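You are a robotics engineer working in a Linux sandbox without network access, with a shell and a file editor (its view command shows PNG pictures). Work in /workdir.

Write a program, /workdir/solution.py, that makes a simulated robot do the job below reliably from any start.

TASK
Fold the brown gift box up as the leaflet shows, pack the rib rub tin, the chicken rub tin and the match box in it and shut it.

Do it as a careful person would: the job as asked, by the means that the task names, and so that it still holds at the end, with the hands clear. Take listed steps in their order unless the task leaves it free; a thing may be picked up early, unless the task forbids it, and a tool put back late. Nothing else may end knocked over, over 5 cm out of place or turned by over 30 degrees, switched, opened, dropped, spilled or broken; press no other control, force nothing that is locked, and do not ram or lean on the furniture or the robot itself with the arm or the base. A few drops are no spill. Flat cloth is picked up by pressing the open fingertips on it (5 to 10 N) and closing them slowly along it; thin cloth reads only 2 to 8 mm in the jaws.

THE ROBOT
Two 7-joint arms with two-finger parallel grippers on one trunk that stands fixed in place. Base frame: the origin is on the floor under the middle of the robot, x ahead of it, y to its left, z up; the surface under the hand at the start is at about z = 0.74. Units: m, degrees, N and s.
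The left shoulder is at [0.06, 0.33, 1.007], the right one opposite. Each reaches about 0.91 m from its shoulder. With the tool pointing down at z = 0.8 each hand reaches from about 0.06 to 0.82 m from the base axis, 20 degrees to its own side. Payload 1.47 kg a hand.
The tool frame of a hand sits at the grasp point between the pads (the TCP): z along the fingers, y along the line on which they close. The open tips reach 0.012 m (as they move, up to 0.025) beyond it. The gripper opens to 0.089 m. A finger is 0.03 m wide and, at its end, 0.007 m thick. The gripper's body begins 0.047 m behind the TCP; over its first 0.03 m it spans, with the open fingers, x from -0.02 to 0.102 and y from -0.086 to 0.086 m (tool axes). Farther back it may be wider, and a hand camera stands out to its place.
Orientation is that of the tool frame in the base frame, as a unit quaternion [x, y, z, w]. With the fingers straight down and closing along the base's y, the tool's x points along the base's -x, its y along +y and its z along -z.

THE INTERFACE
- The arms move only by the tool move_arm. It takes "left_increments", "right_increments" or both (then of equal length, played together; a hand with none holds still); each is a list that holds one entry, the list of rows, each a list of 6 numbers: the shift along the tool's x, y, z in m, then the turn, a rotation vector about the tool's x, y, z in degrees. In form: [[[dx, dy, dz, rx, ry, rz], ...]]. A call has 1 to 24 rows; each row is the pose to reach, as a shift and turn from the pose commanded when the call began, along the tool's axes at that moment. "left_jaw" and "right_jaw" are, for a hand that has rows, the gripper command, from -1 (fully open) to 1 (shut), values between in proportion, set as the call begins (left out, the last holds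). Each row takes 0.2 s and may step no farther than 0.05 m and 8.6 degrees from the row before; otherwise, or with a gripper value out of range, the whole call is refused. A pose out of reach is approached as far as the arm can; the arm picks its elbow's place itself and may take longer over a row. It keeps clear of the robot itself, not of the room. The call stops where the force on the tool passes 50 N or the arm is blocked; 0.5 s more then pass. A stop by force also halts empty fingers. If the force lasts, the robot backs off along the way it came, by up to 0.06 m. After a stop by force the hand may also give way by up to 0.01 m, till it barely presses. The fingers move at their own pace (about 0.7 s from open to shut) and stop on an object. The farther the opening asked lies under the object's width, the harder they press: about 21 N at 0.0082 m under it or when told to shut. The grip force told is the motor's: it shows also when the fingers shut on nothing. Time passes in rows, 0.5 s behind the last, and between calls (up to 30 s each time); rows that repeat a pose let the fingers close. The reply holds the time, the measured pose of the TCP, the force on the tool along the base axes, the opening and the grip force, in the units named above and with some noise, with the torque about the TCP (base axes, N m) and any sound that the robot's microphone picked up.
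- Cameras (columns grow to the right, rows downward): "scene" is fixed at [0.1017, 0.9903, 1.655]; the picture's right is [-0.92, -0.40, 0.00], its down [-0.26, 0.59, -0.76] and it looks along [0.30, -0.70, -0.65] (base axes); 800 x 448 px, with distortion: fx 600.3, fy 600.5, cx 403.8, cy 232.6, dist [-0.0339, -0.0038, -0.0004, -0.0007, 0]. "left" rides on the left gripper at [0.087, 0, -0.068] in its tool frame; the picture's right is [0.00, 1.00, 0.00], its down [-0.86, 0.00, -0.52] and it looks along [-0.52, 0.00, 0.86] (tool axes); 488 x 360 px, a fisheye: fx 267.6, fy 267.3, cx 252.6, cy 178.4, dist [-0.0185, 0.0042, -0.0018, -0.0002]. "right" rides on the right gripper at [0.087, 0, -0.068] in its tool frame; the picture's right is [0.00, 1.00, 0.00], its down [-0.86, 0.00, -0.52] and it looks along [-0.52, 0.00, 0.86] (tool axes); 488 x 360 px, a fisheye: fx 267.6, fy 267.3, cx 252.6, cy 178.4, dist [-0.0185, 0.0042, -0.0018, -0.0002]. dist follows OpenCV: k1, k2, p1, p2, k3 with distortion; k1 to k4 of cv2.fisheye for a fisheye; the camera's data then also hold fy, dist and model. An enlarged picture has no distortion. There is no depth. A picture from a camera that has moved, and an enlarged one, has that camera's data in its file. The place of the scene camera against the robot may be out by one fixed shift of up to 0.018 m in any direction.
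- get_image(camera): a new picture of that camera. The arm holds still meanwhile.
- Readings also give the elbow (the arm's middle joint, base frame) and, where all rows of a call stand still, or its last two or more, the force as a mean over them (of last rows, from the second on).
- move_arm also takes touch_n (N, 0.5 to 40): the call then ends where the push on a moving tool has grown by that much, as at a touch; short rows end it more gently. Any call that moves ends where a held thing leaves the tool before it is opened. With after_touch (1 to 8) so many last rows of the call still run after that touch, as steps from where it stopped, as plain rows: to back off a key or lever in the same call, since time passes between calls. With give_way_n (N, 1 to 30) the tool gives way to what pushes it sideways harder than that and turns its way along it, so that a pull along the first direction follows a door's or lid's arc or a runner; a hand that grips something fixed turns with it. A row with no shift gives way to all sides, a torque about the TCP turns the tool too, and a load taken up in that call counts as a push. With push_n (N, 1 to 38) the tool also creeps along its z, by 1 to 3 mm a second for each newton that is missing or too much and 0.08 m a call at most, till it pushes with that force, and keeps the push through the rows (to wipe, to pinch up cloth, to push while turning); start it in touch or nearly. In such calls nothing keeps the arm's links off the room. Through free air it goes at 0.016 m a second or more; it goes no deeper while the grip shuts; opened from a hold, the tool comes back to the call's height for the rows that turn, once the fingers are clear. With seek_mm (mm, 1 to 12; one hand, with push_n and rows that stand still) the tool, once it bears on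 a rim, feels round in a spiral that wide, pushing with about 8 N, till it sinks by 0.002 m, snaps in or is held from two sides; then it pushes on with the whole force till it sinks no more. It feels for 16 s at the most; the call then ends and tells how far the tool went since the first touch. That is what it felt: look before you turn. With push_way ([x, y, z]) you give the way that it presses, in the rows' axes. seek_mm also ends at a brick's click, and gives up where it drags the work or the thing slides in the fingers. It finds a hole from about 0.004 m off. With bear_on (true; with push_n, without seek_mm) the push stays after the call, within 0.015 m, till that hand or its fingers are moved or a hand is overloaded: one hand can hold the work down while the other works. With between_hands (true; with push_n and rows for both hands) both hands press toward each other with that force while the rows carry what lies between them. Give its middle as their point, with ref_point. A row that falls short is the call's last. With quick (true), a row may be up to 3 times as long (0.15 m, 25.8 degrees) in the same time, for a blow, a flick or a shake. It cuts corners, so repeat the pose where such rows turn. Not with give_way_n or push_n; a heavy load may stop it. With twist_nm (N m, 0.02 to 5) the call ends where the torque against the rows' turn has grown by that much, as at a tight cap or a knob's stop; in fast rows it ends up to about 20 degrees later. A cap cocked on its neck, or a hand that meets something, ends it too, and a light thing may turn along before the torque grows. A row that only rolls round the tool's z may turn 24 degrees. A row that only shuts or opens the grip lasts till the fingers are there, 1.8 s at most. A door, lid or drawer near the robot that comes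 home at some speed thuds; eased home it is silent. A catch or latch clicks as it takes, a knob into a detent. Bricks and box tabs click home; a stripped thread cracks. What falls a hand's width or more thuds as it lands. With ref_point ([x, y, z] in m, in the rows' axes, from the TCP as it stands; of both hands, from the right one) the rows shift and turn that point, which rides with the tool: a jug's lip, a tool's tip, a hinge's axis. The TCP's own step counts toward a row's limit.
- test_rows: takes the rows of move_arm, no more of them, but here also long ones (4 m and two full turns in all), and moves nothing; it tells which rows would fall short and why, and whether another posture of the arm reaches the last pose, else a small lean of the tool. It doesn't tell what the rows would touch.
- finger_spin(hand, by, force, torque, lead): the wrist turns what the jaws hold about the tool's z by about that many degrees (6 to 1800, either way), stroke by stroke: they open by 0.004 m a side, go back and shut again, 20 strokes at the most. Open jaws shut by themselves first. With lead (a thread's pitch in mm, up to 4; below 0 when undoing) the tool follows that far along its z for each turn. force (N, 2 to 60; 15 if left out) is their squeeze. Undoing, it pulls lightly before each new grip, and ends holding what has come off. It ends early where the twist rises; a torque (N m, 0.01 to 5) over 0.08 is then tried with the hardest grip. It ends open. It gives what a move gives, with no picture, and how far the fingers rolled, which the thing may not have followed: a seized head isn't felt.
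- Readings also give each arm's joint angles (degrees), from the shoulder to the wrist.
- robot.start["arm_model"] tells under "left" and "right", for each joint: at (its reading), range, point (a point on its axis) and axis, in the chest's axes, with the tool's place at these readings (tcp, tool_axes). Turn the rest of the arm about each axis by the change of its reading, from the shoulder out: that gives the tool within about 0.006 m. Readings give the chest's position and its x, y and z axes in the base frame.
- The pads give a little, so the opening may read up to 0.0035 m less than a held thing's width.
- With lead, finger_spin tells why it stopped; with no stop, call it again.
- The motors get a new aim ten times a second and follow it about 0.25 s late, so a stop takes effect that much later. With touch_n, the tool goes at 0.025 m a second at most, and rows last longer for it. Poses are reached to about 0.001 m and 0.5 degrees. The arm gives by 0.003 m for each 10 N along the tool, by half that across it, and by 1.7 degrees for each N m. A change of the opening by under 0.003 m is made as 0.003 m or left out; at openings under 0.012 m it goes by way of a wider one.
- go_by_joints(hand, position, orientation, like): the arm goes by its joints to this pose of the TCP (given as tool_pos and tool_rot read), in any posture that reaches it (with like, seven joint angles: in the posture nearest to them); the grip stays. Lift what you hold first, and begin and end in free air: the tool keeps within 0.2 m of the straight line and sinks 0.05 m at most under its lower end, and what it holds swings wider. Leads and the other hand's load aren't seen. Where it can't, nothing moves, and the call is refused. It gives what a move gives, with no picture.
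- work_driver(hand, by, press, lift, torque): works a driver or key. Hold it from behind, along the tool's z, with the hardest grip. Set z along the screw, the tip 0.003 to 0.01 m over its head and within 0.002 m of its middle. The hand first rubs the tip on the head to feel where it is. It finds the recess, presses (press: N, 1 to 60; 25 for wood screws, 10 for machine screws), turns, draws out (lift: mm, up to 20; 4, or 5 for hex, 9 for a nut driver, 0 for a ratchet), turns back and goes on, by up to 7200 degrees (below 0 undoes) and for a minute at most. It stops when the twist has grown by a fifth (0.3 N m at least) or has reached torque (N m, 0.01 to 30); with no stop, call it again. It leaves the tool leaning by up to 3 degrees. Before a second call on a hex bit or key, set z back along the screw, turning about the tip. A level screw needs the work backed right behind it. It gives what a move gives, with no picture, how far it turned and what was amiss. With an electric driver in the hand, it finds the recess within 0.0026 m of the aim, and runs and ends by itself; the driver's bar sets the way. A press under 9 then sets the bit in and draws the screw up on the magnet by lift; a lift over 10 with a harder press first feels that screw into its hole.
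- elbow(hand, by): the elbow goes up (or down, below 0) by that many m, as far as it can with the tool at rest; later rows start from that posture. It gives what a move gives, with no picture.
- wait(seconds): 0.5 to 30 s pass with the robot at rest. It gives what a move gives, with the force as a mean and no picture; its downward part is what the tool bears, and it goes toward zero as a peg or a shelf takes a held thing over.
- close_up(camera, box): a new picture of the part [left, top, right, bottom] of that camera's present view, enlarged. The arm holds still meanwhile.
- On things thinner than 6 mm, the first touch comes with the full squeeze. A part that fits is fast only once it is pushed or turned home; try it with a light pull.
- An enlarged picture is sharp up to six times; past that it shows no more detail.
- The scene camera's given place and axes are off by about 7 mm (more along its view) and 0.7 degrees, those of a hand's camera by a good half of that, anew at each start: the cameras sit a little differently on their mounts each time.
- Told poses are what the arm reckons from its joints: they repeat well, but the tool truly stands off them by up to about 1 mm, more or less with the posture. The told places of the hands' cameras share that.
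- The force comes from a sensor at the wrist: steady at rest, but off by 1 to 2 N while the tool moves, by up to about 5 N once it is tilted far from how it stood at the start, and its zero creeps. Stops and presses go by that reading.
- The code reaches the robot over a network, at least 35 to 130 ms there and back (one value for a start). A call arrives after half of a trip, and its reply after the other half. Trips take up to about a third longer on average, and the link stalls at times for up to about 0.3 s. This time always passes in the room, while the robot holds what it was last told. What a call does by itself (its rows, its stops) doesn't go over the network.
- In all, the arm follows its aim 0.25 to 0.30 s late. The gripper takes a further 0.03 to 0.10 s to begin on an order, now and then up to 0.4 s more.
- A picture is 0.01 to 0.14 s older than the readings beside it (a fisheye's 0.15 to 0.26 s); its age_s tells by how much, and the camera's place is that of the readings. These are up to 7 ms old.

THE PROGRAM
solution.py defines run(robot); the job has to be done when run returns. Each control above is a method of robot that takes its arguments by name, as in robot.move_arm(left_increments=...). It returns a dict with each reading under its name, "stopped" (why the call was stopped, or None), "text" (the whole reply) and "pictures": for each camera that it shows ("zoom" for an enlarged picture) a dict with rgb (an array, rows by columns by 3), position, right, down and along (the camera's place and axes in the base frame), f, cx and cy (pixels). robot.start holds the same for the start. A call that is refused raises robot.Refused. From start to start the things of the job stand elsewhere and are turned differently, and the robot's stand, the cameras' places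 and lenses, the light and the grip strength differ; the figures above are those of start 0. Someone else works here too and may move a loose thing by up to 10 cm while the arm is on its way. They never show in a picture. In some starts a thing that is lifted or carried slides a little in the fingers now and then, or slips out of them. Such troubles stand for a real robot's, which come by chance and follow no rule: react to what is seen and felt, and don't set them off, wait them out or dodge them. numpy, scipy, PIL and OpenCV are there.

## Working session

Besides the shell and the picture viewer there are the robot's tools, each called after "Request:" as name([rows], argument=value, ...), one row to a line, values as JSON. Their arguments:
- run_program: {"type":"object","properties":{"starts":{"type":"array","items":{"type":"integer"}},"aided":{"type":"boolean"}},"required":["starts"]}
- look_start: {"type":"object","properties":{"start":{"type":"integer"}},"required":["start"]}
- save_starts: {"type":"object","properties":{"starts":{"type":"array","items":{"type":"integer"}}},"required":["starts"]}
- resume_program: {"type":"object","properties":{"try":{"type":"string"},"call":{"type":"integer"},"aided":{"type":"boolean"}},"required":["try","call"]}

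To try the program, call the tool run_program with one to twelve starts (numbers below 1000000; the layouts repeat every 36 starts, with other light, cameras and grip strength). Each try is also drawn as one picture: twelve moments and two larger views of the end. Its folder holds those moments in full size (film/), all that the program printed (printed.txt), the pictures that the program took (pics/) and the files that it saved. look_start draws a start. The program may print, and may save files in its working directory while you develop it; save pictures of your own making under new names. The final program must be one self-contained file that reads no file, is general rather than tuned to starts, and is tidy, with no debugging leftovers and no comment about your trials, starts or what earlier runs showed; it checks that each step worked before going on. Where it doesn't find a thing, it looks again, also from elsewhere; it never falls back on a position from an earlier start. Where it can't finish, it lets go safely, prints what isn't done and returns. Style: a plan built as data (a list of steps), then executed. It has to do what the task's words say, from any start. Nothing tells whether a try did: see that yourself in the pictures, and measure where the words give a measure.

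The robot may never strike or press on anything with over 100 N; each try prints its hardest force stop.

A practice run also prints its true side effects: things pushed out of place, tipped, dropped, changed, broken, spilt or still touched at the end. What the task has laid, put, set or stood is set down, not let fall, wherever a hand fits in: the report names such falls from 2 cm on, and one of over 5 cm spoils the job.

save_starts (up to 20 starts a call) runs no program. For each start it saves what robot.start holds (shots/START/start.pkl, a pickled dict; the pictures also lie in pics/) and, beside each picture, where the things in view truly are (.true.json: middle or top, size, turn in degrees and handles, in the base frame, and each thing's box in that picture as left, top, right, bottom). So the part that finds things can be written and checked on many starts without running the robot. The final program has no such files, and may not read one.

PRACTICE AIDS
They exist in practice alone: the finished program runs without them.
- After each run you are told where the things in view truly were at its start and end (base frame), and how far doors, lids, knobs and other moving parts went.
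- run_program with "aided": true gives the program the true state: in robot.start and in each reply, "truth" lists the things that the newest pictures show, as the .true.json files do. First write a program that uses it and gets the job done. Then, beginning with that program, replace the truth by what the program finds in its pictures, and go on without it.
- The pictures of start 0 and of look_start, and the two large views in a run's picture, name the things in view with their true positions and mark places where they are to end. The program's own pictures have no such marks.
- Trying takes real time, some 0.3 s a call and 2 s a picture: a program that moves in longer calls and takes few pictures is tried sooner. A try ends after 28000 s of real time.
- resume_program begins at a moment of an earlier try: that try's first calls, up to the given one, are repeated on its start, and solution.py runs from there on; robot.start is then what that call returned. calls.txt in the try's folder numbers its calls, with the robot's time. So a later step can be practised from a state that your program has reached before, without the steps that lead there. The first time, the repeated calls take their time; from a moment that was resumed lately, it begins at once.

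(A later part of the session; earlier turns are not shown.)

```bash
cd /workdir && wc -l src/*.py && awk 'length>120{print FILENAME": "FNR}' src/*.py; python3 dev/rep.py 064_start158 8 10 -v | grep look; cat /tmp/ex2.py
```

```text
  116 src/p1_base.py
  139 src/p2_model.py
  281 src/p3_see.py
  153 src/p4_arms.py
  834 src/p5_job.py
 1523 total
  #134 look 273/0 at [493, 0] -90 err [-1, 0] 0.5  | lfe=89 fw=71 lbe=83 rfe=89 bw=66 rbe=87
  #149 look 247/0 x3 at [493, -2] -89 err [-1, -2] 0.4  | 
  #156 look 139/1 x3 at [494, -4] -89 err [1, -4] 0.0  | 
  #172 look 239/0 at [494, -2] -89 err [0, -1] 0.1  | 
  #179 look 107/1 x3 at [494, -2] -89 err [0, -1] 0.3  | 

_up = Job.confirm_upright
_n = [0]
def confirm_upright(self):
    _n[0] += 1
    try: _up(self)
    except Failed as e:
        print('seen:', _n[0], e, self.box.angle('front'))
        if _n[0] != 2: raise
Job.confirm_upright = confirm_upright
```

```bash
cd /workdir && cat src/p5_job.py
```

```text
# ---------------------------------------------------------------- the job

SQUARE = -90  # the box's yaw when its front wall faces the robot
PINCHED = 0.0032  # the opening of jaws that are shut on the card
WALL = 0.0095  # that of jaws shut on a finished side wall
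REACH = 0.67  # how far from its shoulder a hand grips from above with ease
STROKES = 16
RISING = [{'back': angle} for angle in range(0, 90, 15)]
SHUTTING = [{'lid': lid, 'flap': flap}
            for lid, flap in ((5, 55), (25, 60), (45, 65), (56, 100), (65, 60), (68, 105), (80, 50), (85, 95))]
# The way of the fingers that back the box while it is shut: the places of their tips and where they point.
BACKSTOP = (((190, 110, 130), (-6, 0, -8)), ((70, 110, 80), (-15, -4, -12)),
            ((-15, 98, 62), (-15, -8, -11)), ((-15, 83, 62), (-15, -8, -11)))
# Edges by which the blank can be pushed round anticlockwise: the place, the way out, and what it turns about.
HANDLES = np.array([((222, -62), (0, -1), (-115, 65)), ((-222, 62), (0, 1), (115, 65)),
                    ((92, 298), (1, 0), (0, -44)), ((-167, -98), (-1, 0), (0, 235)),
                    ((160, 218), (1, 0), (-35, -64)), ((120, -136), (0, -1), (-145, 104))])
# A fingertip's way and pressure, how far the wrist stands aside of the tip, how the blank will lie meanwhile,
# and the least and the greatest x that it covers.
Stroke = namedtuple('Stroke', 'spots force lean stations span', defaults=[None])
Load = namedtuple('Load', 'hand rest')  # a hand that carries an item, and where it could set it down


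def rolling(side):
    """The ways in which a side wall may stand, from flat to rolled in."""
    stages = ((0, 0, 0), (20, 0, 0), (45, 3, 3), (47, 20, 8), (49, 53, 18), (50, 15, 60), (50, 50, 55),
              (70, 55, 70), (90, 90, 90))
    return [dict(zip((f'{side} outer', f'{side} top', f'{side} inner'), stage)) for stage in stages]


def on_front(box, hand='right'):
    return box.pinch('front', SIDE[hand] * 72, -111.5, (0, 1), (-SIDE[hand], 0))


def on_wing(box):
    return box.pinch('left wing', -132, 210, (1, 0), (0, -1))


def on_flap(box, hand):
    return box.pinch('flap', SIDE[hand] * 68, 305, (-SIDE[hand], -0.47), (0, -1))


def over_side(box, hand, x, z, lean, opening=0.0):
    """The pose with the inner finger's pad ending at this place by a side wall, the hand leaning outward."""
    k = SIDE[hand]
    R = rot(box.V(0, 1, 0), k * lean) @ rot(box.V(1, 0, 0), 3) @ pointing(-UP, box.V(0, 1, 0))
    return pad(box.P(k * x, -42, z + 2.5), R, opening, box.V(-k, 0, 0))


def turning(box, angle):
    """The strokes in which a fingertip, sliding on the table, pushes the blank round by one of its edges."""
    for place, outward, pivot in HANDLES * (np.sign(angle), 1):
        stations = [box.swung((*pivot, 0), UP, angle * t) for t in np.linspace(0, 1, 7)]
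        normals = [station.V(*outward, 0) for station in stations]
        spots = [station.P(*place, 0) + normal * (np.abs(normal) @ (0.005, 0.015, 0))
                 for station, normal in zip(stations, normals)]
        span = np.percentile([station.rim()[0][:, 0] for station in stations], (0, 100))
        spots = np.array([spots[0] + normals[0] * 0.008, *spots])
        yield Stroke(spots, 3, leaning(spots), stations, span)


def dragging(box, shift):
    """The stroke in which a fingertip pressed on the blank drags it; the blank follows by half of the way.

    The wrist goes ahead of the tip as far as the arm allows, since a tip that is pushed ahead judders.
    """
    shift = shift * min(1, 0.11 / np.linalg.norm(shift))
    spots = box.P(0, 30, 0) + np.outer((-0.5, 1.5), shift)
    lean = max(np.outer(np.linspace(0.1, 0, 5), unit(shift)), key=lambda lean: min(0, ease(spots + lean) + 0.01))
    return Stroke(spots, 7, lean, [box.moved(shift * t) for t in np.linspace(0, 1, 5)])


def nearer_hand(points):
    return 'left' if np.mean(points[..., 1]) > 0 else 'right'


def leaning(spots):
    """How far the wrist stays behind a fingertip that has to reach these spots."""
    return np.array([np.interp(spots[:, 0].max(), [0.58, 0.72], [0, -0.09]), 0, 0])


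def shoulder(hand):
    return np.array([0.06, -SIDE[hand] * 0.33, 1.007])


def reach(hand, point):
    return np.linalg.norm((point - shoulder(hand))[..., :2], axis=-1)


def ease(places):
    """By how much the nearer hand's wrist, above these places, stays in reach and on its own side."""
    hand = nearer_hand(places)
    far = reach(hand, places)
    return min(far.min() - 0.31, REACH - far.max(), 0.1 - (SIDE[hand] * places[:, 1]).max())


class Job:
    """What is known of the things on the table, and all that is done with them."""

    def __init__(self, robot):
        self.arms = Arms(robot)
        self.edge = None
        self.box = BLANK
        self.items = {}
        self.held = None
        self.load = None
        self.views, self.looked = [], None

    @property
    def bench(self):
        """The box as it is now, at the place where both arms can work on it."""
        return self.box.laid((max(0.495, self.edge + 0.1), 0), SQUARE)

    # ------------------------------------------------------------ looking

    def watch_post(self, hand):
        """Where a hand is out of the way and its camera sees the box."""
        k = SIDE[hand]
        return Pose(self.bench.P(k * 258, -20, 367), rot((1, 0, 0), k * 15) @ down(-k * 90))

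    def stand_by(self, *hands):
        for hand in hands:
            if not self.arms.aim[hand].near(self.watch_post(hand), 0.005, 2):
                self.arms.go(hand, self.watch_post(hand), 'watch')

    def look_round(self):
        """Pictures in all directions from high above the table."""
        def above(hand, turn):
            return Pose(np.array([0.47, -SIDE[hand] * 0.2, TABLE + 0.34]), down(180 - SIDE[hand] * turn))

        arms = self.arms
        arms.move({hand: [Pose(above(hand, 0).p, arms.aim[hand].R)] for hand in HANDS},
                  dict.fromkeys(HANDS, WIDE), free=True)
        for hand in HANDS:
            arms.go(hand, above(hand, 0), 'survey')
        views = arms.views()
        for turn in (0, 90, 180):
            arms.move({hand: [above(hand, turn + 22.5 * i) for i in range(1, 5)] for hand in HANDS}, turn=23)
            views += arms.views()
        return views

    def survey(self):
        views = self.look_round()
        found = fit(views, find_blank(views, find_edge(views)), 'card', calibrate=True)
        require(found.sound(300), 'the flat box is not in view')
        self.box, self.edge = found.thing, find_edge(views)
        for name in ITEMS:
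            self.items[name] = find_item(views, name, GRID[..., 0] > self.edge)
            require(self.items[name], f'the {name} is not in view')

    def pictures(self):
        """Pictures from both hands: new ones, unless nothing has happened since the last."""
        if self.looked is not self.arms.reply:
            self.views = self.arms.views()
            self.looked = self.arms.reply
        return self.views

    def look(self, *ways):
        """Finds the box anew; `ways` are other ways in which it may be folded by now."""
        found = find_box(self.pictures(), self.box, ways, self.edge)
        require(found, 'the box is not in view')
        self.box = found
        return found

    def search_box(self, ways):
        """With both hands free: finds the box, from other places too if need be."""
        found = find_box(self.pictures(), self.box, ways, self.edge)
        if not found:
            found = find_box(self.look_round(), self.box, ways, self.edge)
            self.stand_by(*HANDS)
        require(found, 'the box is not in view')
        self.box = found

    def confirm_fold(self, plate, angle):
        """Checks by looking that a plate has left the place where it stood unfolded."""
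        self.box = self.box.bent({plate: angle})
        folded = self.look()
        if left_behind(self.pictures(), folded.bent({plate: 0}), folded, self.edge):
            self.box = folded.bent({plate: 0})
            raise Failed(f'the {plate} did not fold')

    def confirm_upright(self):
        box = self.look({'front': 73}, {'back': 76})
        require(min(box.angle('front'), box.angle('back')) > 83, 'the walls do not stand upright')

    def confirm_still(self, before):
        require(np.linalg.norm(self.box.c - before.c) < 0.008, 'the box has slid in the jaws')

    def confirm_shut(self, angle, otherwise):
        """Checks that the lid is down so far and its flap inside, from where the flap would show against the table."""
        self.stand_by(*HANDS)
        self.arms.move({hand: [self.watch_post(hand).shifted((-0.17, 0, -0.1))] for hand in HANDS})
        box = self.look(*SHUTTING)
        require(box.angle('lid') > angle and box.angle('flap') > 78, otherwise)

    # ------------------------------------------------------------ holding and letting go

    def draw_back(self, *hands):
        """Lets go with these hands and takes them away."""
        arms = self.arms
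        away = {hand: arms.aim[hand].back(0.08) for hand in hands if arms.aim[hand].p[2] < TABLE + 0.3}
        jaws = {hand: arms.opening(hand) + 0.028 for hand in away if 0.001 < arms.opening(hand) < 0.08}
        if jaws:
            arms.grip(jaws)
        aside = {hand: -SIDE[hand] * np.clip(0.25 + SIDE[hand] * pose.p[1], 0, 0.15) for hand, pose in away.items()}
        if away:
            arms.move({hand: [pose, pose.shifted([0, aside[hand], 0.06])] for hand, pose in away.items()}, free=True)
        self.stand_by(*hands)

    def carried(self, hand, box):
        """The pose of a hand that holds the box, if the box is to lie like this."""
        turn, (p, R) = box.R @ self.box.R.T, self.arms.aim[hand]
        return Pose(box.c + turn @ (p - self.box.c), turn @ R)

    def strayed(self, distance, angle):
        box, bench = self.box, self.bench
        return box.angle('back') > 45 and not Pose(box.c, box.R).near(Pose(bench.c, bench.R), distance, angle)

    def slide_home(self, hand):
        """Slides the box with the hand that holds it back to its place, if it has strayed."""
        self.look()
        if self.strayed(0.012, 3):
            self.arms.move({hand: [self.carried(hand, self.bench)]}, step=0.012, turn=3)
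            self.box = self.bench

    def take_hold(self, hand, pose, posture, what):
        """A hand comes from outside and above, and pinches the card; the other one then lets go."""
        arms = self.arms
        arms.go(hand, pose.back(0.11).shifted([0, -SIDE[hand] * 0.1 * abs(pose.R[2, 2]), 0.04]), posture)
        arms.move({hand: [pose.back(0.06), pose]}, {hand: 0.045}, step=0.03, free=True)
        arms.grip({hand: 0})
        arms.has(hand, PINCHED, 0.0012, what)
        self.draw_back(OTHER[hand])

    def hold_front(self, hand):
        self.draw_back(OTHER[hand])
        self.take_hold(hand, on_front(self.look(), hand), 'front', 'the front wall')
        self.slide_home(hand)

    def hold_flap(self, hand):
        self.take_hold(hand, on_flap(self.look(), hand), 'flap', 'the tuck flap')
        self.slide_home(hand)

    def hold_ears(self, hand):
        """A hand pinches both ears of its side and presses them on the floor, which keeps both walls upright."""
        arms, k, helper = self.arms, SIDE[hand], OTHER[hand]
        self.hold(Job.hold_front, helper)
        box = self.look().bent({f'{hand} front ear': 90, f'{hand} back ear': 90})
        R = rot(box.V(1, 0, 0), 1) @ pointing(-UP, box.V(0, -1, 0))

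        def on_ear(wall, along):
            return tip(box.bent(back=wall).P(k * (104.8 + along), 70.6, on=f'{hand} back ear'), R, PINCHED)

        def front(wall):
            return on_front(box.bent(front=wall), helper)

        # The back wall is set upright by its ear alone first, so that the two ears come close enough together.
        lean = min(box.angle('back'), 86)
        first = on_ear(lean, 52)
        arms.go(hand, first.shifted(box.V(k * 0.01, -0.02, 0.15)), 'ears')
        arms.move({hand: [first.shifted(UP * 0.07), first]}, {hand: 0.055}, step=0.03, free=True)
        arms.grip({hand: 0})
        arms.has(hand, PINCHED, 0.0012, 'the back ear')
        arms.move({hand: [on_ear(a, 52) for a in [*steps(lean, 90, 4), 90, 90]]})
        arms.move({hand: [on_ear(90, 52)] * 3 + [on_ear(80, 67.5)], helper: [front(78)]}, {hand: 0.04}, step=0.008)
        arms.grip({hand: 0})
        arms.has(hand, PINCHED, 0.0012, 'the ears')
        arms.move({hand: [on_ear(a, 66.5) for a in (83, 86, 88, 90)], helper: [front(a) for a in (83, 86, 88, 90)]})
        # With its ear right on the floor a wall leans inward, into the side wall's way, so the hand rises a little.
        arms.move({hand: [on_ear(90, 66.5).shifted(-UP * 0.008)] * 3})
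        arms.move({hand: [arms.aim[hand].shifted(UP * (arms.pose(hand).p[2] + 0.002 - arms.aim[hand].p[2]))] * 2})
        self.box = box.bent(front=90, back=90)
        self.draw_back(helper)
        self.confirm_upright()

    def hold_side(self, hand):
        """A hand pinches a finished side wall."""
        arms = self.arms
        if arms.aim[hand].p[2] > TABLE + 0.1:
            box = self.look()
            arms.go(hand, over_side(box, hand, 110, 150, 0, 0.04), 'side')
            arms.move({hand: [over_side(box, hand, 85, 110, 0, 0.04), over_side(box, hand, 85, 40, 0, 0.04)]},
                      {hand: 0.04}, step=0.02, free=True)
        arms.move({hand: [over_side(self.box, hand, 100, 40, 0, WALL)] * 3}, {hand: 0})
        arms.has(hand, WALL, 0.002, 'the side wall')
        self.draw_back(OTHER[hand])
        self.slide_home(hand)

    def stand_free(self, *ways):
        """Both hands let go and stand by, and the box is at its place."""
        self.draw_back(*HANDS)
        self.search_box(ways)
        if self.strayed(0.015, 5) and self.box.angle('lid') < 60:
            take_hold = self.hold_flap if self.box.angle('flap') > 30 else self.hold_front
            take_hold('left')
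            self.draw_back('left')

    def hold(self, how, *details):
        """Sees to it that the box is held in this way."""
        if self.held != (how, *details):
            how(self, *details)
            self.held = (how, *details)

    def recover(self, ways):
        """After a mishap: what is still carried is set down and the hands let go, the one that holds the box last."""
        if self.load and self.load.hand in self.arms.holding:
            self.put_back(*self.load)
        holders = self.held[1:] if self.held else ()
        self.load = self.held = None
        self.arms.holding.clear()
        self.draw_back(*(OTHER[hand] for hand in holders))
        if self.edge is not None:
            self.stand_free(*ways)

    # ------------------------------------------------------------ bringing the blank to the table's edge

    def leeway(self, spots, span):
        """By how much a finger stays on the table and in reach, and the blank between the robot and the leaflet."""
        x = spots[:, 0] - self.edge
< truncated lines 322-555 >
...tem(hand, name):
            pull = -outward * (reach(hand, self.items[name].c) - REACH + 0.05)
            arms.move({hand: [on_top(0.035), on_top(0.006)]}, {hand: 0}, step=0.025, free=True)
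            arms.press(hand, [arms.aim[hand]] * 10, 7)
            arms.move({hand: [arms.aim[hand].shifted(pull)]}, step=0.007)
            arms.move({hand: [arms.aim[hand].shifted(UP * 0.13)]}, step=0.03, free=True)
            self.items[name] = self.items[name].moved(pull * 0.8)
        if not self.see_item(hand, name):
            self.search_item(name)

    def reach_for(self, name):
        """Brings the nearer hand over an item and makes sure that it lies there; gives that hand."""
        for _ in range(6):
            place = self.items[name].c
            hand = nearer_hand(place)
            if reach(hand, place) > REACH:
                self.pull_nearer(name, hand)
                continue
            self.arms.go(hand, self.grasp(name, hand).shifted(UP * 0.13), 'pick')
            if not self.see_item(hand, name):
                self.search_item(name)
            elif np.linalg.norm(self.items[name].c - place) < 0.03:
                return hand
        raise Failed(f'the {name} cannot be reached')

    def take(self, name):
        """Shuts a hand on an item; gives that hand."""
        arms, width = self.arms, ITEMS[name].width / 1000
        hand = self.reach_for(name)
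        pose = self.grasp(name, hand)
        if pose.gap(arms.aim[hand])[1] > 90:
            arms.go(hand, pose.shifted(UP * 0.13), 'pick')
        arms.move({hand: [pose.shifted(UP * 0.1), pose.shifted(UP * 0.025)]}, {hand: width + 0.026}, free=True)
        require(not arms.move({hand: [pose]}, touch_n=6), f'a finger came down on the {name}')
        arms.grip({hand: 0})
        arms.has(hand, width, 0.004, f'the {name}')
        self.load = Load(hand, pose)
        return hand

    def set_down(self, hand, pose):
        """Lowers what a hand holds till it rests, and opens the jaws just enough."""
        arms = self.arms
        arms.move({hand: [pose.shifted(-UP * 0.005)]}, step=0.006, touch_n=4)
        require(arms.pose(hand).p[2] < pose.p[2] + 0.018, 'something is in the way')
        self.load = None
        arms.move({hand: [arms.aim[hand]]}, {hand: arms.opening(hand) + 0.006}, free=True)
        arms.move({hand: [pose.shifted(UP * 0.022)]}, free=True)

    def put_back(self, hand, pose):
        """Takes what a hand holds high over everything to a place on the table and sets it down."""
        aim, high = self.arms.aim[hand], pose.shifted(UP * 0.11)
        with suppress(Failed):
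            self.arms.move({hand: [aim.shifted(UP * (high.p[2] - aim.p[2]))]})
        self.arms.move({hand: [high.shifted((aim.p[0] - high.p[0], 0, 0)), high]})
        self.set_down(hand, pose)

    def room_needed(self):
        """The cells of the table that the blank sweeps on its way, and that the hands need beside it."""
        box, stations = self.box, [self.bench.moved((0, y, 0)) for y in (-0.055, 0.055)]
        for _ in range(STROKES):
            if stroke := self.next_stroke(box):
                stations += stroke.stations[1:] + [block(30, 30, 1).laid(stroke.spots[0], 0)]
                box = stroke.stations[-1]
        stations += [box.laid((box.c + self.bench.c) / 2, SQUARE), block(600, 90, 1).laid(self.bench.P(0, 95), SQUARE)]
        return np.any([footprint(station, 0.02) for station in stations], axis=0)

    def make_room(self):
        """Sets aside the items that lie where the blank has to pass."""
        needed = self.room_needed()
        for name in sorted(ITEMS, key=lambda name: -abs(self.items[name].c[1])):
            if (footprint(self.items[name]) & needed).any():
                spot = self.free_spot(name, needed)
                if np.linalg.norm(spot - self.items[name].c) > 0.02:
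                    self.set_aside(name, spot)

    def free_spot(self, name, needed):
        """The place within the nearer hand's reach where an item is least in the way."""
        place = self.items[name].c
        hand = nearer_hand(place)
        x, y, far = GRID[..., 0] - self.edge, -SIDE[hand] * GRID[..., 1], reach(hand, GRID)
        free = (x > 0.085) & (x < 0.36) & (y > 0.1) & (y < 0.52) & (far > 0.28) & (far < REACH - 0.05)
        for other in set(ITEMS) - {name}:
            free &= clearance(footprint(self.items[other])) > 0.085
        require(free.any(), f'there is no free place for the {name}')
        merit = np.minimum(clearance(needed), 0.105) - 0.2 * np.linalg.norm(GRID - place, axis=-1)
        return GRID[free][merit[free].argmax()]

    def set_aside(self, name, spot):
        arms, hand = self.arms, self.take(name)
        shift = spot - self.items[name].c
        grasp, goal = arms.aim[hand], arms.aim[hand].shifted(shift)
        arms.move({hand: [grasp.shifted(UP * 0.035), goal.shifted(UP * 0.035), goal.shifted(UP * 0.015)]})
        self.set_down(hand, goal)
        self.items[name] = self.items[name].moved(shift)
        arms.move({hand: [goal.shifted(UP * 0.15)]})

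    def in_box(self, x, y, z, opening=0.0):
        """The pose with the fingertips at this place and the jaws closing along the box."""
        return tip(self.box.P(x, y, z), pointing(-UP, self.box.V(0, -1, 0)) @ rot((0, 1, 0), -3), opening)

    def aloft(self, hand):
        """Where a hand that works in the box can turn round without its camera meeting the lid."""
        return Pose(self.box.P(SIDE[hand] * 240, -20, 310), down(180 - SIDE[hand] * 35))

    def put_in(self, name, place):
        """Carries an item low over the table to the box, looks how it sits in the jaws, and sets it down inside."""
        arms, width = self.arms, ITEMS[name].width / 1000
        hand = self.take(name)
        k, grasp = SIDE[hand], arms.aim[hand]
        lifted, (clear, beside) = grasp.shifted(UP * 0.03), (self.in_box(k * x, -8, 36, width) for x in (335, 215))
        out = lifted.shifted((0, -k * max(0, k * (lifted.p[1] - clear.p[1])), 0))
        turn = k * (k * (bearing(beside.R) - bearing(grasp.R)) % 360 - 35)
        way = [Pose(out.p + (clear.p - out.p) * t, rot(UP, turn * t) @ grasp.R) for t in np.linspace(0, 1, 5)]
        arms.move({hand: [lifted, *way, beside]})
        self.load = Load(hand, Pose(grasp.p, way[-1].R))
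        self.items[name] = item = self.items[name].carried(grasp, arms.aim[hand])

        self.look()
        seen = fit_item([view for view in self.pictures() if view.hand == hand], item)
        ahead = ((seen.thing if seen.sound(12) else item).c - arms.aim[hand].p) @ arms.aim[hand].R[:, 0] * 1000
        require(-32 < ahead < 4, f'the {name} has slid in the jaws')
        arms.move({hand: [beside.shifted(UP * 0.065), self.in_box(place, 4 + ahead, 101, width)]})
        self.set_down(hand, self.in_box(place, 4 + ahead, 9, width))
        return hand

    def push_along(self, hand, name, place, end):
        """The shut fingers push an item in the box from one place toward an end wall."""
        way = np.sign(end)
        behind = way * (ITEMS[name].width / 2 + 12.3)
        first, last = place - behind - way * 5, end - behind
        self.arms.move({hand: [self.in_box(first, 1, 30)] * 2}, {hand: 0})
        require(not self.arms.move({hand: [self.in_box(first, 1, 6)]}, touch_n=6), f'a finger came down on the {name}')
        self.arms.move({hand: [self.in_box(last, 1, 6), self.in_box(last - way * 4, 1, 20)]}, step=0.01)

    def pack(self, name, place, end):
        """Sets an item down in the box at `place`, where the gripper fits in, and pushes it along to `end`."""
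        arms = self.arms
        seen = find_packed(self.pictures(), name, self.look())
        if seen is None:
            hand, x = self.put_in(name, place), place
        else:
            hand, x = 'left' if end < 0 else 'right', seen[0]
            arms.go(hand, self.aloft(hand), 'ears')
            arms.move({hand: [self.in_box(x, 1, 130)]})
        if end != place and (end - x) * np.sign(end) > 8:
            self.push_along(hand, name, x, end)
        arms.move({hand: [arms.aim[hand].shifted(UP * 0.09), self.aloft(hand)]})
        self.stand_by(hand)
        seen = find_packed(self.pictures(), name, self.look())
        require(seen is not None, f'the {name} is not in the box')
        require(end == place or (end - seen[0]) * np.sign(end) < 12, f'the {name} is not at its end of the box')

    # ------------------------------------------------------------ shutting

    def crease_flap(self):
        """Bends the flap far over and back. The lid yields and the box slides off meanwhile, so it is drawn home."""
        arms, box = self.arms, self.box
        self.box = box.bent(flap=58)
        angles = *steps(box.angle('flap'), 122, 8), *steps(122, 58, 8)
        arms.move({'left': [on_flap(box.bent(flap=angle), 'left') for angle in angles]})
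        arms.move({'left': [on_flap(self.bench.moved((-0.018, 0, 0)), 'left')]}, step=0.008, turn=2)
        self.box = self.bench

    def fold_wing(self, hand):
        """A finger pushes a wing round and the jaws squeeze it flat on the lid; it springs back to a right angle."""
        arms, box, k, wing = self.arms, self.look(), SIDE[hand], f'{hand} wing'
        R = pointing(box.V(-k, 0, 0, 'lid'), box.V(0, -1, 0, 'lid'))

        def behind(angle, gap=0):
            point = box.bent({wing: angle}).P(k * 139, 208, -3.2 * abs(cos(angle)) - gap, wing)
            return pad(point, R, 0.085, box.V(0, 0, 1, 'lid'), 0.0032)

        start, flat = behind(0, 14), tip(box.P(k * 62, 208, CARD, 'lid'), R, 0.006)
        arms.go(hand, start.back(0.11).shifted(box.V(0, -0.05, 0.03)), 'lid')
        arms.move({hand: [start.back(0.04), start]}, {hand: 0.085}, free=True)
        arms.move({hand: list(map(behind, np.linspace(0, 125, 10)))})
        arms.move({hand: [flat] * 4}, {hand: 0.012})
        arms.move({hand: [flat] * 3 + [behind(a, 3) for a in (120, 105, 90, 75)] + [behind(75, 3).back(0.07)]},
                  {hand: 0.085}, free=True)
        self.draw_back(hand)
        self.confirm_fold(wing, 88)

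    def tuck(self):
        """The left hand leads the lid down and its flap in behind the front wall; the right one backs the box."""
        arms, box = self.arms, self.look()
        require(box.c[0] > self.edge + 0.06, "the box stands too near the table's edge")
        R, front = pointing(-UP, box.V(-1, 0, 0)), box.V(0, -1, 0)

        def behind(lid, flap, along, gap=0):
            bent = box.bent(lid=lid, flap=flap)
            gap += 3.2 * abs(R[:, 1] @ bent.V(0, 0, 1, 'flap'))
            return pad(bent.P(-15, 269 + along, -gap, 'flap'), R, 0.085, front, 0.0032)

        backing = [tip(box.P(*place), pointing(box.V(*way), box.V(0, 1, 0))) for place, way in BACKSTOP]
        first = box.angle('lid'), box.angle('flap'), 36
        arms.go('right', backing[0], 'backstop')
        arms.move({'right': backing[1:]}, {'right': 0}, free=True)
        arms.go('left', behind(*first, 25).shifted(box.V(-0.1, 0, 0.04)), 'tuck')
        arms.move({'left': [behind(*first, 25)]}, {'left': 0.085})
        stages = (25, 85), (45, 108), (58, 118)
        keys = [first] + [(max(lid, first[0]), flap, 36) for lid, flap in stages if flap > first[1]]
        arms.move({'left': [behind(*key) for key in tween(keys, [5] * 3)]})
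        # The front finger now keeps the flap inside, while the rear one pushes the lid down.
        pressing = (-47, 96), (-48, 89), (-53, 86), (-62, 84), (-73, 82), (-73, 79)
        arms.move({'left': [pad(box.P(-15, y, z), R, 0.085, front) for y, z in pressing]}, step=0.004)
        arms.move({'left': [arms.aim['left'].shifted(box.V(0, -0.008, z)) for z in (0.012, 0.1)],
                   'right': backing[-2::-1]}, {'left': WIDE}, free=True)
        self.box = box.bent(lid=71, flap=103)
        self.confirm_shut(63, 'the flap did not go in')

    def press_lid(self):
        arms, box = self.arms, self.look()

        def at(z):
            return tip(box.P(0, -48, z), pointing(-UP, box.V(-1, 0, 0)))

        arms.go('left', at(180), 'tuck')
        arms.move({'left': [at(150)] * 3 + [at(135)]}, {'left': 0})
        arms.move({'left': [at(73.5)]}, step=0.005, touch_n=18)
        short = arms.pose('left').p[2] - at(76).p[2]
        self.draw_back('left')
        self.box = box.bent(lid=90, flap=90)
        require(short < 0.004, 'something keeps the lid up')
        self.confirm_shut(80, 'the lid did not stay shut')


# A step: what it does, by which action, how the box is held for it, how the box may be folded if it fails,
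# and which earlier steps are done over if it keeps failing.
Step = namedtuple('Step', 'what action details hold ways needs', defaults=((), None, (), ()))
FREE = (Job.stand_free,)
EARS = {side: [Step(f'fold the {side} {wall} ear in', Job.fold_ear, (side, wall), (Job.hold_front, OTHER[side]))
               for wall in ('back', 'front')] for side in HANDS}

PLAN = [
    Step('find the box and the things to pack', Job.survey),
    Step("bring the blank to the table's edge", Job.bring_to_edge),
    Step('raise the front wall', Job.raise_front),
    Step('raise the back wall', Job.raise_back, hold=(Job.hold_front, 'right'), ways=RISING),
    *EARS['left'],
    *EARS['right'],
    Step('roll the left side wall in', Job.roll_side, ('left',), (Job.hold_ears, 'right'), rolling('left'),
         EARS['right']),
    Step('roll the right side wall in', Job.roll_side, ('right',), (Job.hold_side, 'left'), rolling('right')),
    Step('pack the match box', Job.pack, ('match box', -30, -62), FREE),
    Step('pack the rib rub tin', Job.pack, ('rib rub tin', 26, 60), FREE),
    Step('pack the chicken rub tin', Job.pack, ('chicken rub tin', -4, -4), FREE),
    Step('crease the tuck flap', Job.crease_flap, hold=(Job.hold_flap, 'left')),
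    Step("fold the lid's right wing", Job.fold_wing, ('right',), (Job.hold_flap, 'left')),
    Step("fold the lid's left wing", Job.fold_wing, ('left',), (Job.hold_flap, 'right')),
    Step('tuck the flap in', Job.tuck, hold=FREE, ways=SHUTTING),
    Step('press the lid shut', Job.press_lid),
]
TRIES = 6


def carry_out(job, step):
    """Does one step, anew if it goes wrong; gives whether it is done."""
    for again in range(TRIES):
        try:
            if again:
                job.recover(step.ways)
            for part in [*step.needs, step] if again == 2 else [step]:
                if part.hold:
                    job.hold(*part.hold)
                part.action(job, *part.details)
            return True
        except Failed as trouble:
            print(f'Could not {step.what}: {trouble}.')
    with suppress(Failed):
        job.recover(step.ways)
    return False


def run(robot):
    job = Job(robot)
    for number, step in enumerate(PLAN):
        if not carry_out(job, step):
            print('Not done:', '; '.join(left.what for left in PLAN[number:]) + '.')
            return
    print('The box is folded, packed and shut.')
```

```bash
cd /workdir && sed -n 318,560p src/p5_job.py
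```

```text
    def leeway(self, spots, span):
        """By how much a finger stays on the table and in reach, and the blank between the robot and the leaflet."""
        x = spots[:, 0] - self.edge
        return min(x.min() - 0.025, 0.45 - x.max(), ease(spots + leaning(spots)),
                   span[0] - max(0.145, self.edge - 0.13), self.edge + 0.51 - span[1])

    def best_turn(self, box, goal):
        """The stroke that turns the blank on best, or the drag that has to come before it."""
        turn, options = wrap(goal.yaw - box.yaw), []
        for angle in {np.clip(turn, -limit, limit) for limit in (15, 30, 50)}:
            wanted = goal.P(0, 55) if angle == turn else np.array([max(self.edge + 0.16, 0.425), 0.02, TABLE])
            for stroke, (x, y) in product(turning(box, angle), product(np.linspace(-0.12, 0.12, 9).round(3), repeat=2)):
                shift = np.array([x, y, 0])
                if self.leeway(stroke.spots + shift, stroke.span + x) > 0.008 * shift.any():
                    astray = np.linalg.norm(stroke.stations[-1].P(0, 55) + shift - wanted) + np.hypot(x, y)
                    options.append((abs(angle) / 25 - 0.6 * shift.any() - astray / 0.15, shift, stroke))
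        require(options, 'there is no room to turn the blank')
        _, shift, stroke = max(options, key=lambda option: option[0])
        return dragging(box, shift) if shift.any() else stroke

    def next_stroke(self, box):
        """The stroke that comes next on the blank's way; None once its front wall sticks out over the table's edge."""
        least, most = 0.009, min(0.045, self.edge - 0.2)
        place = self.edge + 0.1395 - (least + most) / 2, np.interp(self.edge, [0.2, 0.38], [0.12, 0.06])
        goal = box.laid(place, SQUARE)
        if abs(wrap(SQUARE - box.yaw)) > 4.5:
            return self.best_turn(box, goal)
        shift = goal.P(72, -139.5) - box.P(72, -139.5)
        return dragging(box, shift) if (np.abs(shift[:2]) > ((most - least) / 2, 0.025)).any() else None

    def stroke(self, spots, force, lean):
        arms, hand = self.arms, nearer_hand(spots + lean)
        first = on_corner(spots[0], pointing(-lean - UP * 0.22, np.array([0, -SIDE[hand], 0])))
        arms.move({hand: [first.shifted(UP * 0.06)]}, {hand: 0}, free=True)
        arms.move({hand: [first.shifted(UP * 0.007)]}, step=0.02)
        arms.press(hand, [arms.aim[hand]] * 8, force)
        require(abs(arms.pose(hand).p[2] - first.p[2] - 0.002) < 0.007, 'the finger did not come down where it should')
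        arms.move({hand: [arms.aim[hand].shifted(spot - spots[0]) for spot in spots[1:]]}, step=0.007)
        arms.move({hand: [arms.aim[hand].shifted(UP * 0.04)]}, step=0.014, free=True)
        arms.move({hand: [self.watch_post(hand)]})

    def bring_to_edge(self):
        """Turns and drags the blank till its front wall sticks out over the table's edge."""
        for _ in range(STROKES):
            self.make_room()
            self.stand_by(*HANDS)
            stroke = self.next_stroke(self.look())
            if not stroke:
                return
            self.stroke(stroke.spots, stroke.force, stroke.lean)
            self.box = stroke.stations[-1]
            self.look()
        raise Failed('the blank does not follow the finger')

    # ------------------------------------------------------------ folding

    def raise_front(self):
        """The left hand holds the floor down; the right one hooks the front wall from below and creases it."""
        arms = self.arms
        if self.box.angle('front') > 35:
            self.hold(Job.hold_front, 'right')
        else:
            self.bring_to_edge()
            self.hook_front()
        box = self.box
        nearer = np.array([min(0, 0.48 - box.c[0]), 0, -0.002])
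        self.box, self.held = box.bent(front=71), (Job.hold_front, 'right')
        arms.move({'right': [on_front(box.bent(front=a)).shifted(nearer * np.clip((a - 71) / 30, 0, 1))
                             for a in [*steps(box.angle('front'), 143, 7), 143, 143, *steps(143, 71, 8)]]})
        arms.grip({'right': 0.02})
        arms.move({'right': [on_front(self.look())]}, free=True)
        arms.grip({'right': 0})
        arms.has('right', PINCHED, 0.0012, 'the front wall')

    def hook_front(self):
        arms, box, opening = self.arms, self.box, 0.058
        pinch, out = on_front(box.bent(front=68)), box.V(0, -1, 0)

        def hook(angle, depth, gap):
            rim = box.bent(front=angle).P(72, -139.5, 0, 'front')
            return pad(rim + (pinch.R[:, 2] * depth + out * gap) / 1000, pinch.R, opening, out)

        def on_floor(z):
            return tip(box.P(-50, -5, z), rot(box.V(1, 0, 0), -10) @ pointing(-UP, box.V(0, 1, 0)), 0.08)

        arms.move({'left': [on_floor(60), on_floor(10)]}, {'left': 0.08})
        arms.bear_down('left', 20)
        below = hook(0, 13, 8)
        arms.go('right', below.shifted(box.V(0, 0.04, 0.12)), 'hook')
        arms.move({'right': [below.shifted(UP * 0.045), below]}, {'right': opening}, step=0.025)
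        arms.move({'right': [hook(0, 13, 0)] * 2 + [hook(10, 13, -1.5), hook(25, 15, -1.5), pinch]}, step=0.007)
        for opening in (0.046, 0.034, 0.022, 0.012, 0):
            arms.grip({'right': opening})
        self.box = box.bent(front=68)
        self.draw_back('left')
        if arms.opening('right') < 0.001:
            self.box = box
        arms.has('right', PINCHED, 0.0012, 'the front wall')

    def raise_back(self):
        """The right hand tips the blank, so that the left one can pinch the lid's wing and bend the back wall by it."""
        arms, box, bench = self.arms, self.box, self.bench
        halfway = np.clip(0.44, self.edge + 0.09, self.edge + 0.15), box.c[1]

        def state(tilt, back, lid, front, way):
            place = [np.interp(way, [0, 0.5, 1], [box.c[i], halfway[i], bench.c[i]]) for i in (0, 1)]
            level = box.laid(place, box.yaw + wrap(SQUARE - box.yaw) * way)
            return level.bent(front=71 + front, back=back, lid=lid).swung((0, 0, 0), (0, 1, 0), tilt).grounded()

        def lead(keys, counts):
            states = [state(*key) for key in tween(keys, counts)]
            self.box = states[-1]
            arms.move({'left': list(map(on_wing, states)), 'right': list(map(on_front, states))})

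        first = max(0, box.angle('back'))
        start, upright, creased = (13 * (first < 25), first, 0, 0, 0.5), (0, 85, 0, 0, 1), (0, 143, -13, -14, 1)
        self.box = state(0, first, 0, 0, 0.5)
        arms.move({'right': [on_front(state(*key)) for key in tween([(0, first, 0, 0, 0), start], [6])]})
        wing = on_wing(state(*start))
        arms.go('left', wing.back(0.08).shifted(UP * 0.1), 'wing' if first < 45 else 'lid')
        arms.move({'left': [wing.back(0.06), wing]}, {'left': 0.05}, step=0.025)
        arms.grip({'left': 0})
        arms.has('left', PINCHED, 0.0012, "the lid's wing")
        rising = [key for key in [(11, 15, 6, 6, 0.5), (0, 50, 4, 6, 0.5)] if key[1] > first]
        lead([start, *rising, upright], [4, 7, 8][2 - len(rising):])
        lead([upright, creased], [9])
        arms.wait(11)
        lead([creased, upright], [9])
        self.box = self.box.bent(back=76)
        self.draw_back('left')

    def fold_ear(self, hand, wall):
        """The shut fingers push an ear round till it lies flat on its wall; it springs back to a right angle."""
        arms, box, ear = self.arms, self.look(), f'{hand} {wall} ear'
        k, out = SIDE[hand], 1 if wall == 'back' else -1
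        slant, swing, roll = (25, 17, 0.3) if wall == 'back' else (35, 4, 0)
        along = pointing(box.V(-k * cos(slant), -out * sin(slant), 0, wall), box.V(0, out * roll, 1, wall))

        def behind(angle, gap=0, height=24):
            R = rot(box.V(0, 1, 0, wall), -k * np.interp(angle, [90, 140], [0, swing])) @ along
            bent = box.bent({ear: angle})
            gap += np.abs(R.T @ bent.V(0, 0, 1, ear)) @ (16, 6.3, 0)
            return tip(bent.P(k * (146.8 - 8 * sin(angle)), out * (66.5 + height), -gap, ear), R)

        start, end = behind(0, 10, 38), behind(70, 4)
        arms.go(hand, start.back(0.07).shifted(UP * 0.11), f'{wall} ear')
        arms.move({hand: [start.back(0.06), start]}, {hand: 0}, free=True)
        arms.move({hand: [behind(0, 0, 32), *map(behind, np.linspace(15, 178, 12)), behind(178)]})
        arms.move({hand: [*(behind(a, 4) for a in steps(178, 70, 18)),
                          end.back(0.07).shifted(UP * 0.05), end.back(0.09).shifted(UP * 0.1)]})
        self.stand_by(hand)
        self.confirm_fold(ear, 89)
        self.confirm_still(box)

    def raise_side(self, hand):
        """The holding hand tips the box, so that a finger gets under the side wall and can push it upright."""
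        arms, box, k, holder = self.arms, self.box, SIDE[hand], OTHER[hand]
        level, half, full = (self.carried(holder, box.swung((-k * 108.2, 0, 0), (0, 1, 0), -k * tilt))
                             for tilt in (0, 5, 11))
        under = over_side(box, hand, 238, 12, 50)
        outside = under.shifted(box.V(k * 0.06, 0, 0.004))
        arms.go(hand, outside.shifted(UP * 0.13), 'side')
        arms.move({hand: [outside.shifted(UP * 0.065), outside], holder: [half, full]}, {hand: 0})
        arms.move({hand: [under]}, step=0.02)
        arc = [over_side(box, hand, 108.2 + r * cos(a) + 10 * sin(a), 1.4 + r * sin(a) - 14 * cos(a), lean)
               for a, r, lean in tween([(12, 130, 50), (92, 118, 35)], [11])]
        arms.move({hand: [under, under, *arc], holder: [half, level]})
        self.box = box.bent({f'{hand} outer': 86, f'{hand} top': 6, f'{hand} inner': 6})
        self.confirm_upright()
        self.confirm_still(box)

    def roll_side(self, hand):
        """Raises a side wall and rolls it over the ears into the box, till its tabs click home."""
        arms, box = self.arms, self.look()

        def fingers(opening, *places):
            return {hand: [over_side(box, hand, *place, opening) for place in places]}, {hand: opening}

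        def seat(play):
            """The jaws squeeze the wall together, open by some play, and the palm presses the tabs into the slots."""
            arms.move(*fingers(0.04, (74, 8, 0), (74, 8, 0)), step=0.01)
            arms.move(*fingers(0.03, (81, 8, 0)))
            arms.move(*fingers(0.02, (91, 8, 0)))
            arms.move({hand: [over_side(box, hand, 100, 8, 0, WALL)] * 3}, {hand: 0})
            require(WALL - 0.002 < arms.opening(hand) < 0.035, 'the side wall did not go into the box')
            arms.move(*fingers(WALL + play, (100 - 500 * play, 14, 0)))
            arms.press(hand, [arms.aim[hand]] * 8, 15)
            if arms.clicks < 2:
                arms.press(hand, [arms.aim[hand]] * 8, 30)

        arms.clicks = 0
        if box.angle(f'{hand} top') + box.angle(f'{hand} inner') < 45:
            self.raise_side(hand)
            way = (92, 120, 33), (73, 104, 30), (62, 79, 30), (64, 58, 20)
        else:
            arms.go(hand, over_side(box, hand, 190, 180, 57, 0.06), 'side')
            way = (190, 133, 57), (114, 84, 57), (80, 92, 48), (62, 92, 38), (58, 79, 30), (56, 62, 22)
        arms.move(*fingers(0.06, *way, (66, 45, 12)), step=0.012)
        arms.move(*fingers(0.04, (74, 36, 5)), step=0.01)
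        for play in (0.06, 0.004, 0.004):
            if arms.clicks < 2:
                seat(play)
        arms.move(*fingers(0.07, (70, 40, 0)), free=True)
        self.box = box.bent(rolling(hand)[-1], **{f'{hand} {wall} ear': 90 for wall in ('front', 'back')})
        require(arms.clicks >= 2, "the side wall's tabs did not click home")

    # ------------------------------------------------------------ the things that go into the box

    def grasp(self, name, hand):
        """The pose that holds an item by its long sides."""
        item, easiest = self.items[name], SIDE[hand] * 60
        R = down(easiest + wrap(item.yaw - easiest, 180))
        return tip(item.c + R[:, 0] * 0.012 + UP * 0.006, R @ rot((0, 1, 0), -3), ITEMS[name].width / 1000)

    def see_item(self, hand, name):
        """Finds an item anew with one hand's camera; gives whether it is in view."""
        near = np.linalg.norm(GRID - self.items[name].c, axis=-1) < 0.22
        found = find_item(self.arms.views([hand]), name, near)
        self.items[name] = found or self.items[name]
        return found is not None

    def search_item(self, name):
        found = find_item(self.look_round(), name, GRID[..., 0] > self.edge)
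        require(found, f'the {name} is not in view')
        self.items[name] = found
        self.stand_by(*HANDS)

    def pull_nearer(self, name, hand):
        """Drags an item that lies too far off for a grip from above, with the fingertips on its top."""
        arms, outward = self.arms, unit((self.items[name].c - shoulder(hand)) * (1, 1, 0))
        R = pointing(outward * sin(30) - UP * cos(30), -outward)

        def on_top(height):
            return on_corner(self.items[name].c + UP * (ITEMS[name].height / 1000 + height) + outward * 0.025, R)

        arms.go(hand, on_top(0.12), 'reach')
        if self.see_item(hand, name):
            pull = -outward * (reach(hand, self.items[name].c) - REACH + 0.05)
            arms.move({hand: [on_top(0.035), on_top(0.006)]}, {hand: 0}, step=0.025, free=True)
            arms.press(hand, [arms.aim[hand]] * 10, 7)
            arms.move({hand: [arms.aim[hand].shifted(pull)]}, step=0.007)
            arms.move({hand: [arms.aim[hand].shifted(UP * 0.13)]}, step=0.03, free=True)
```

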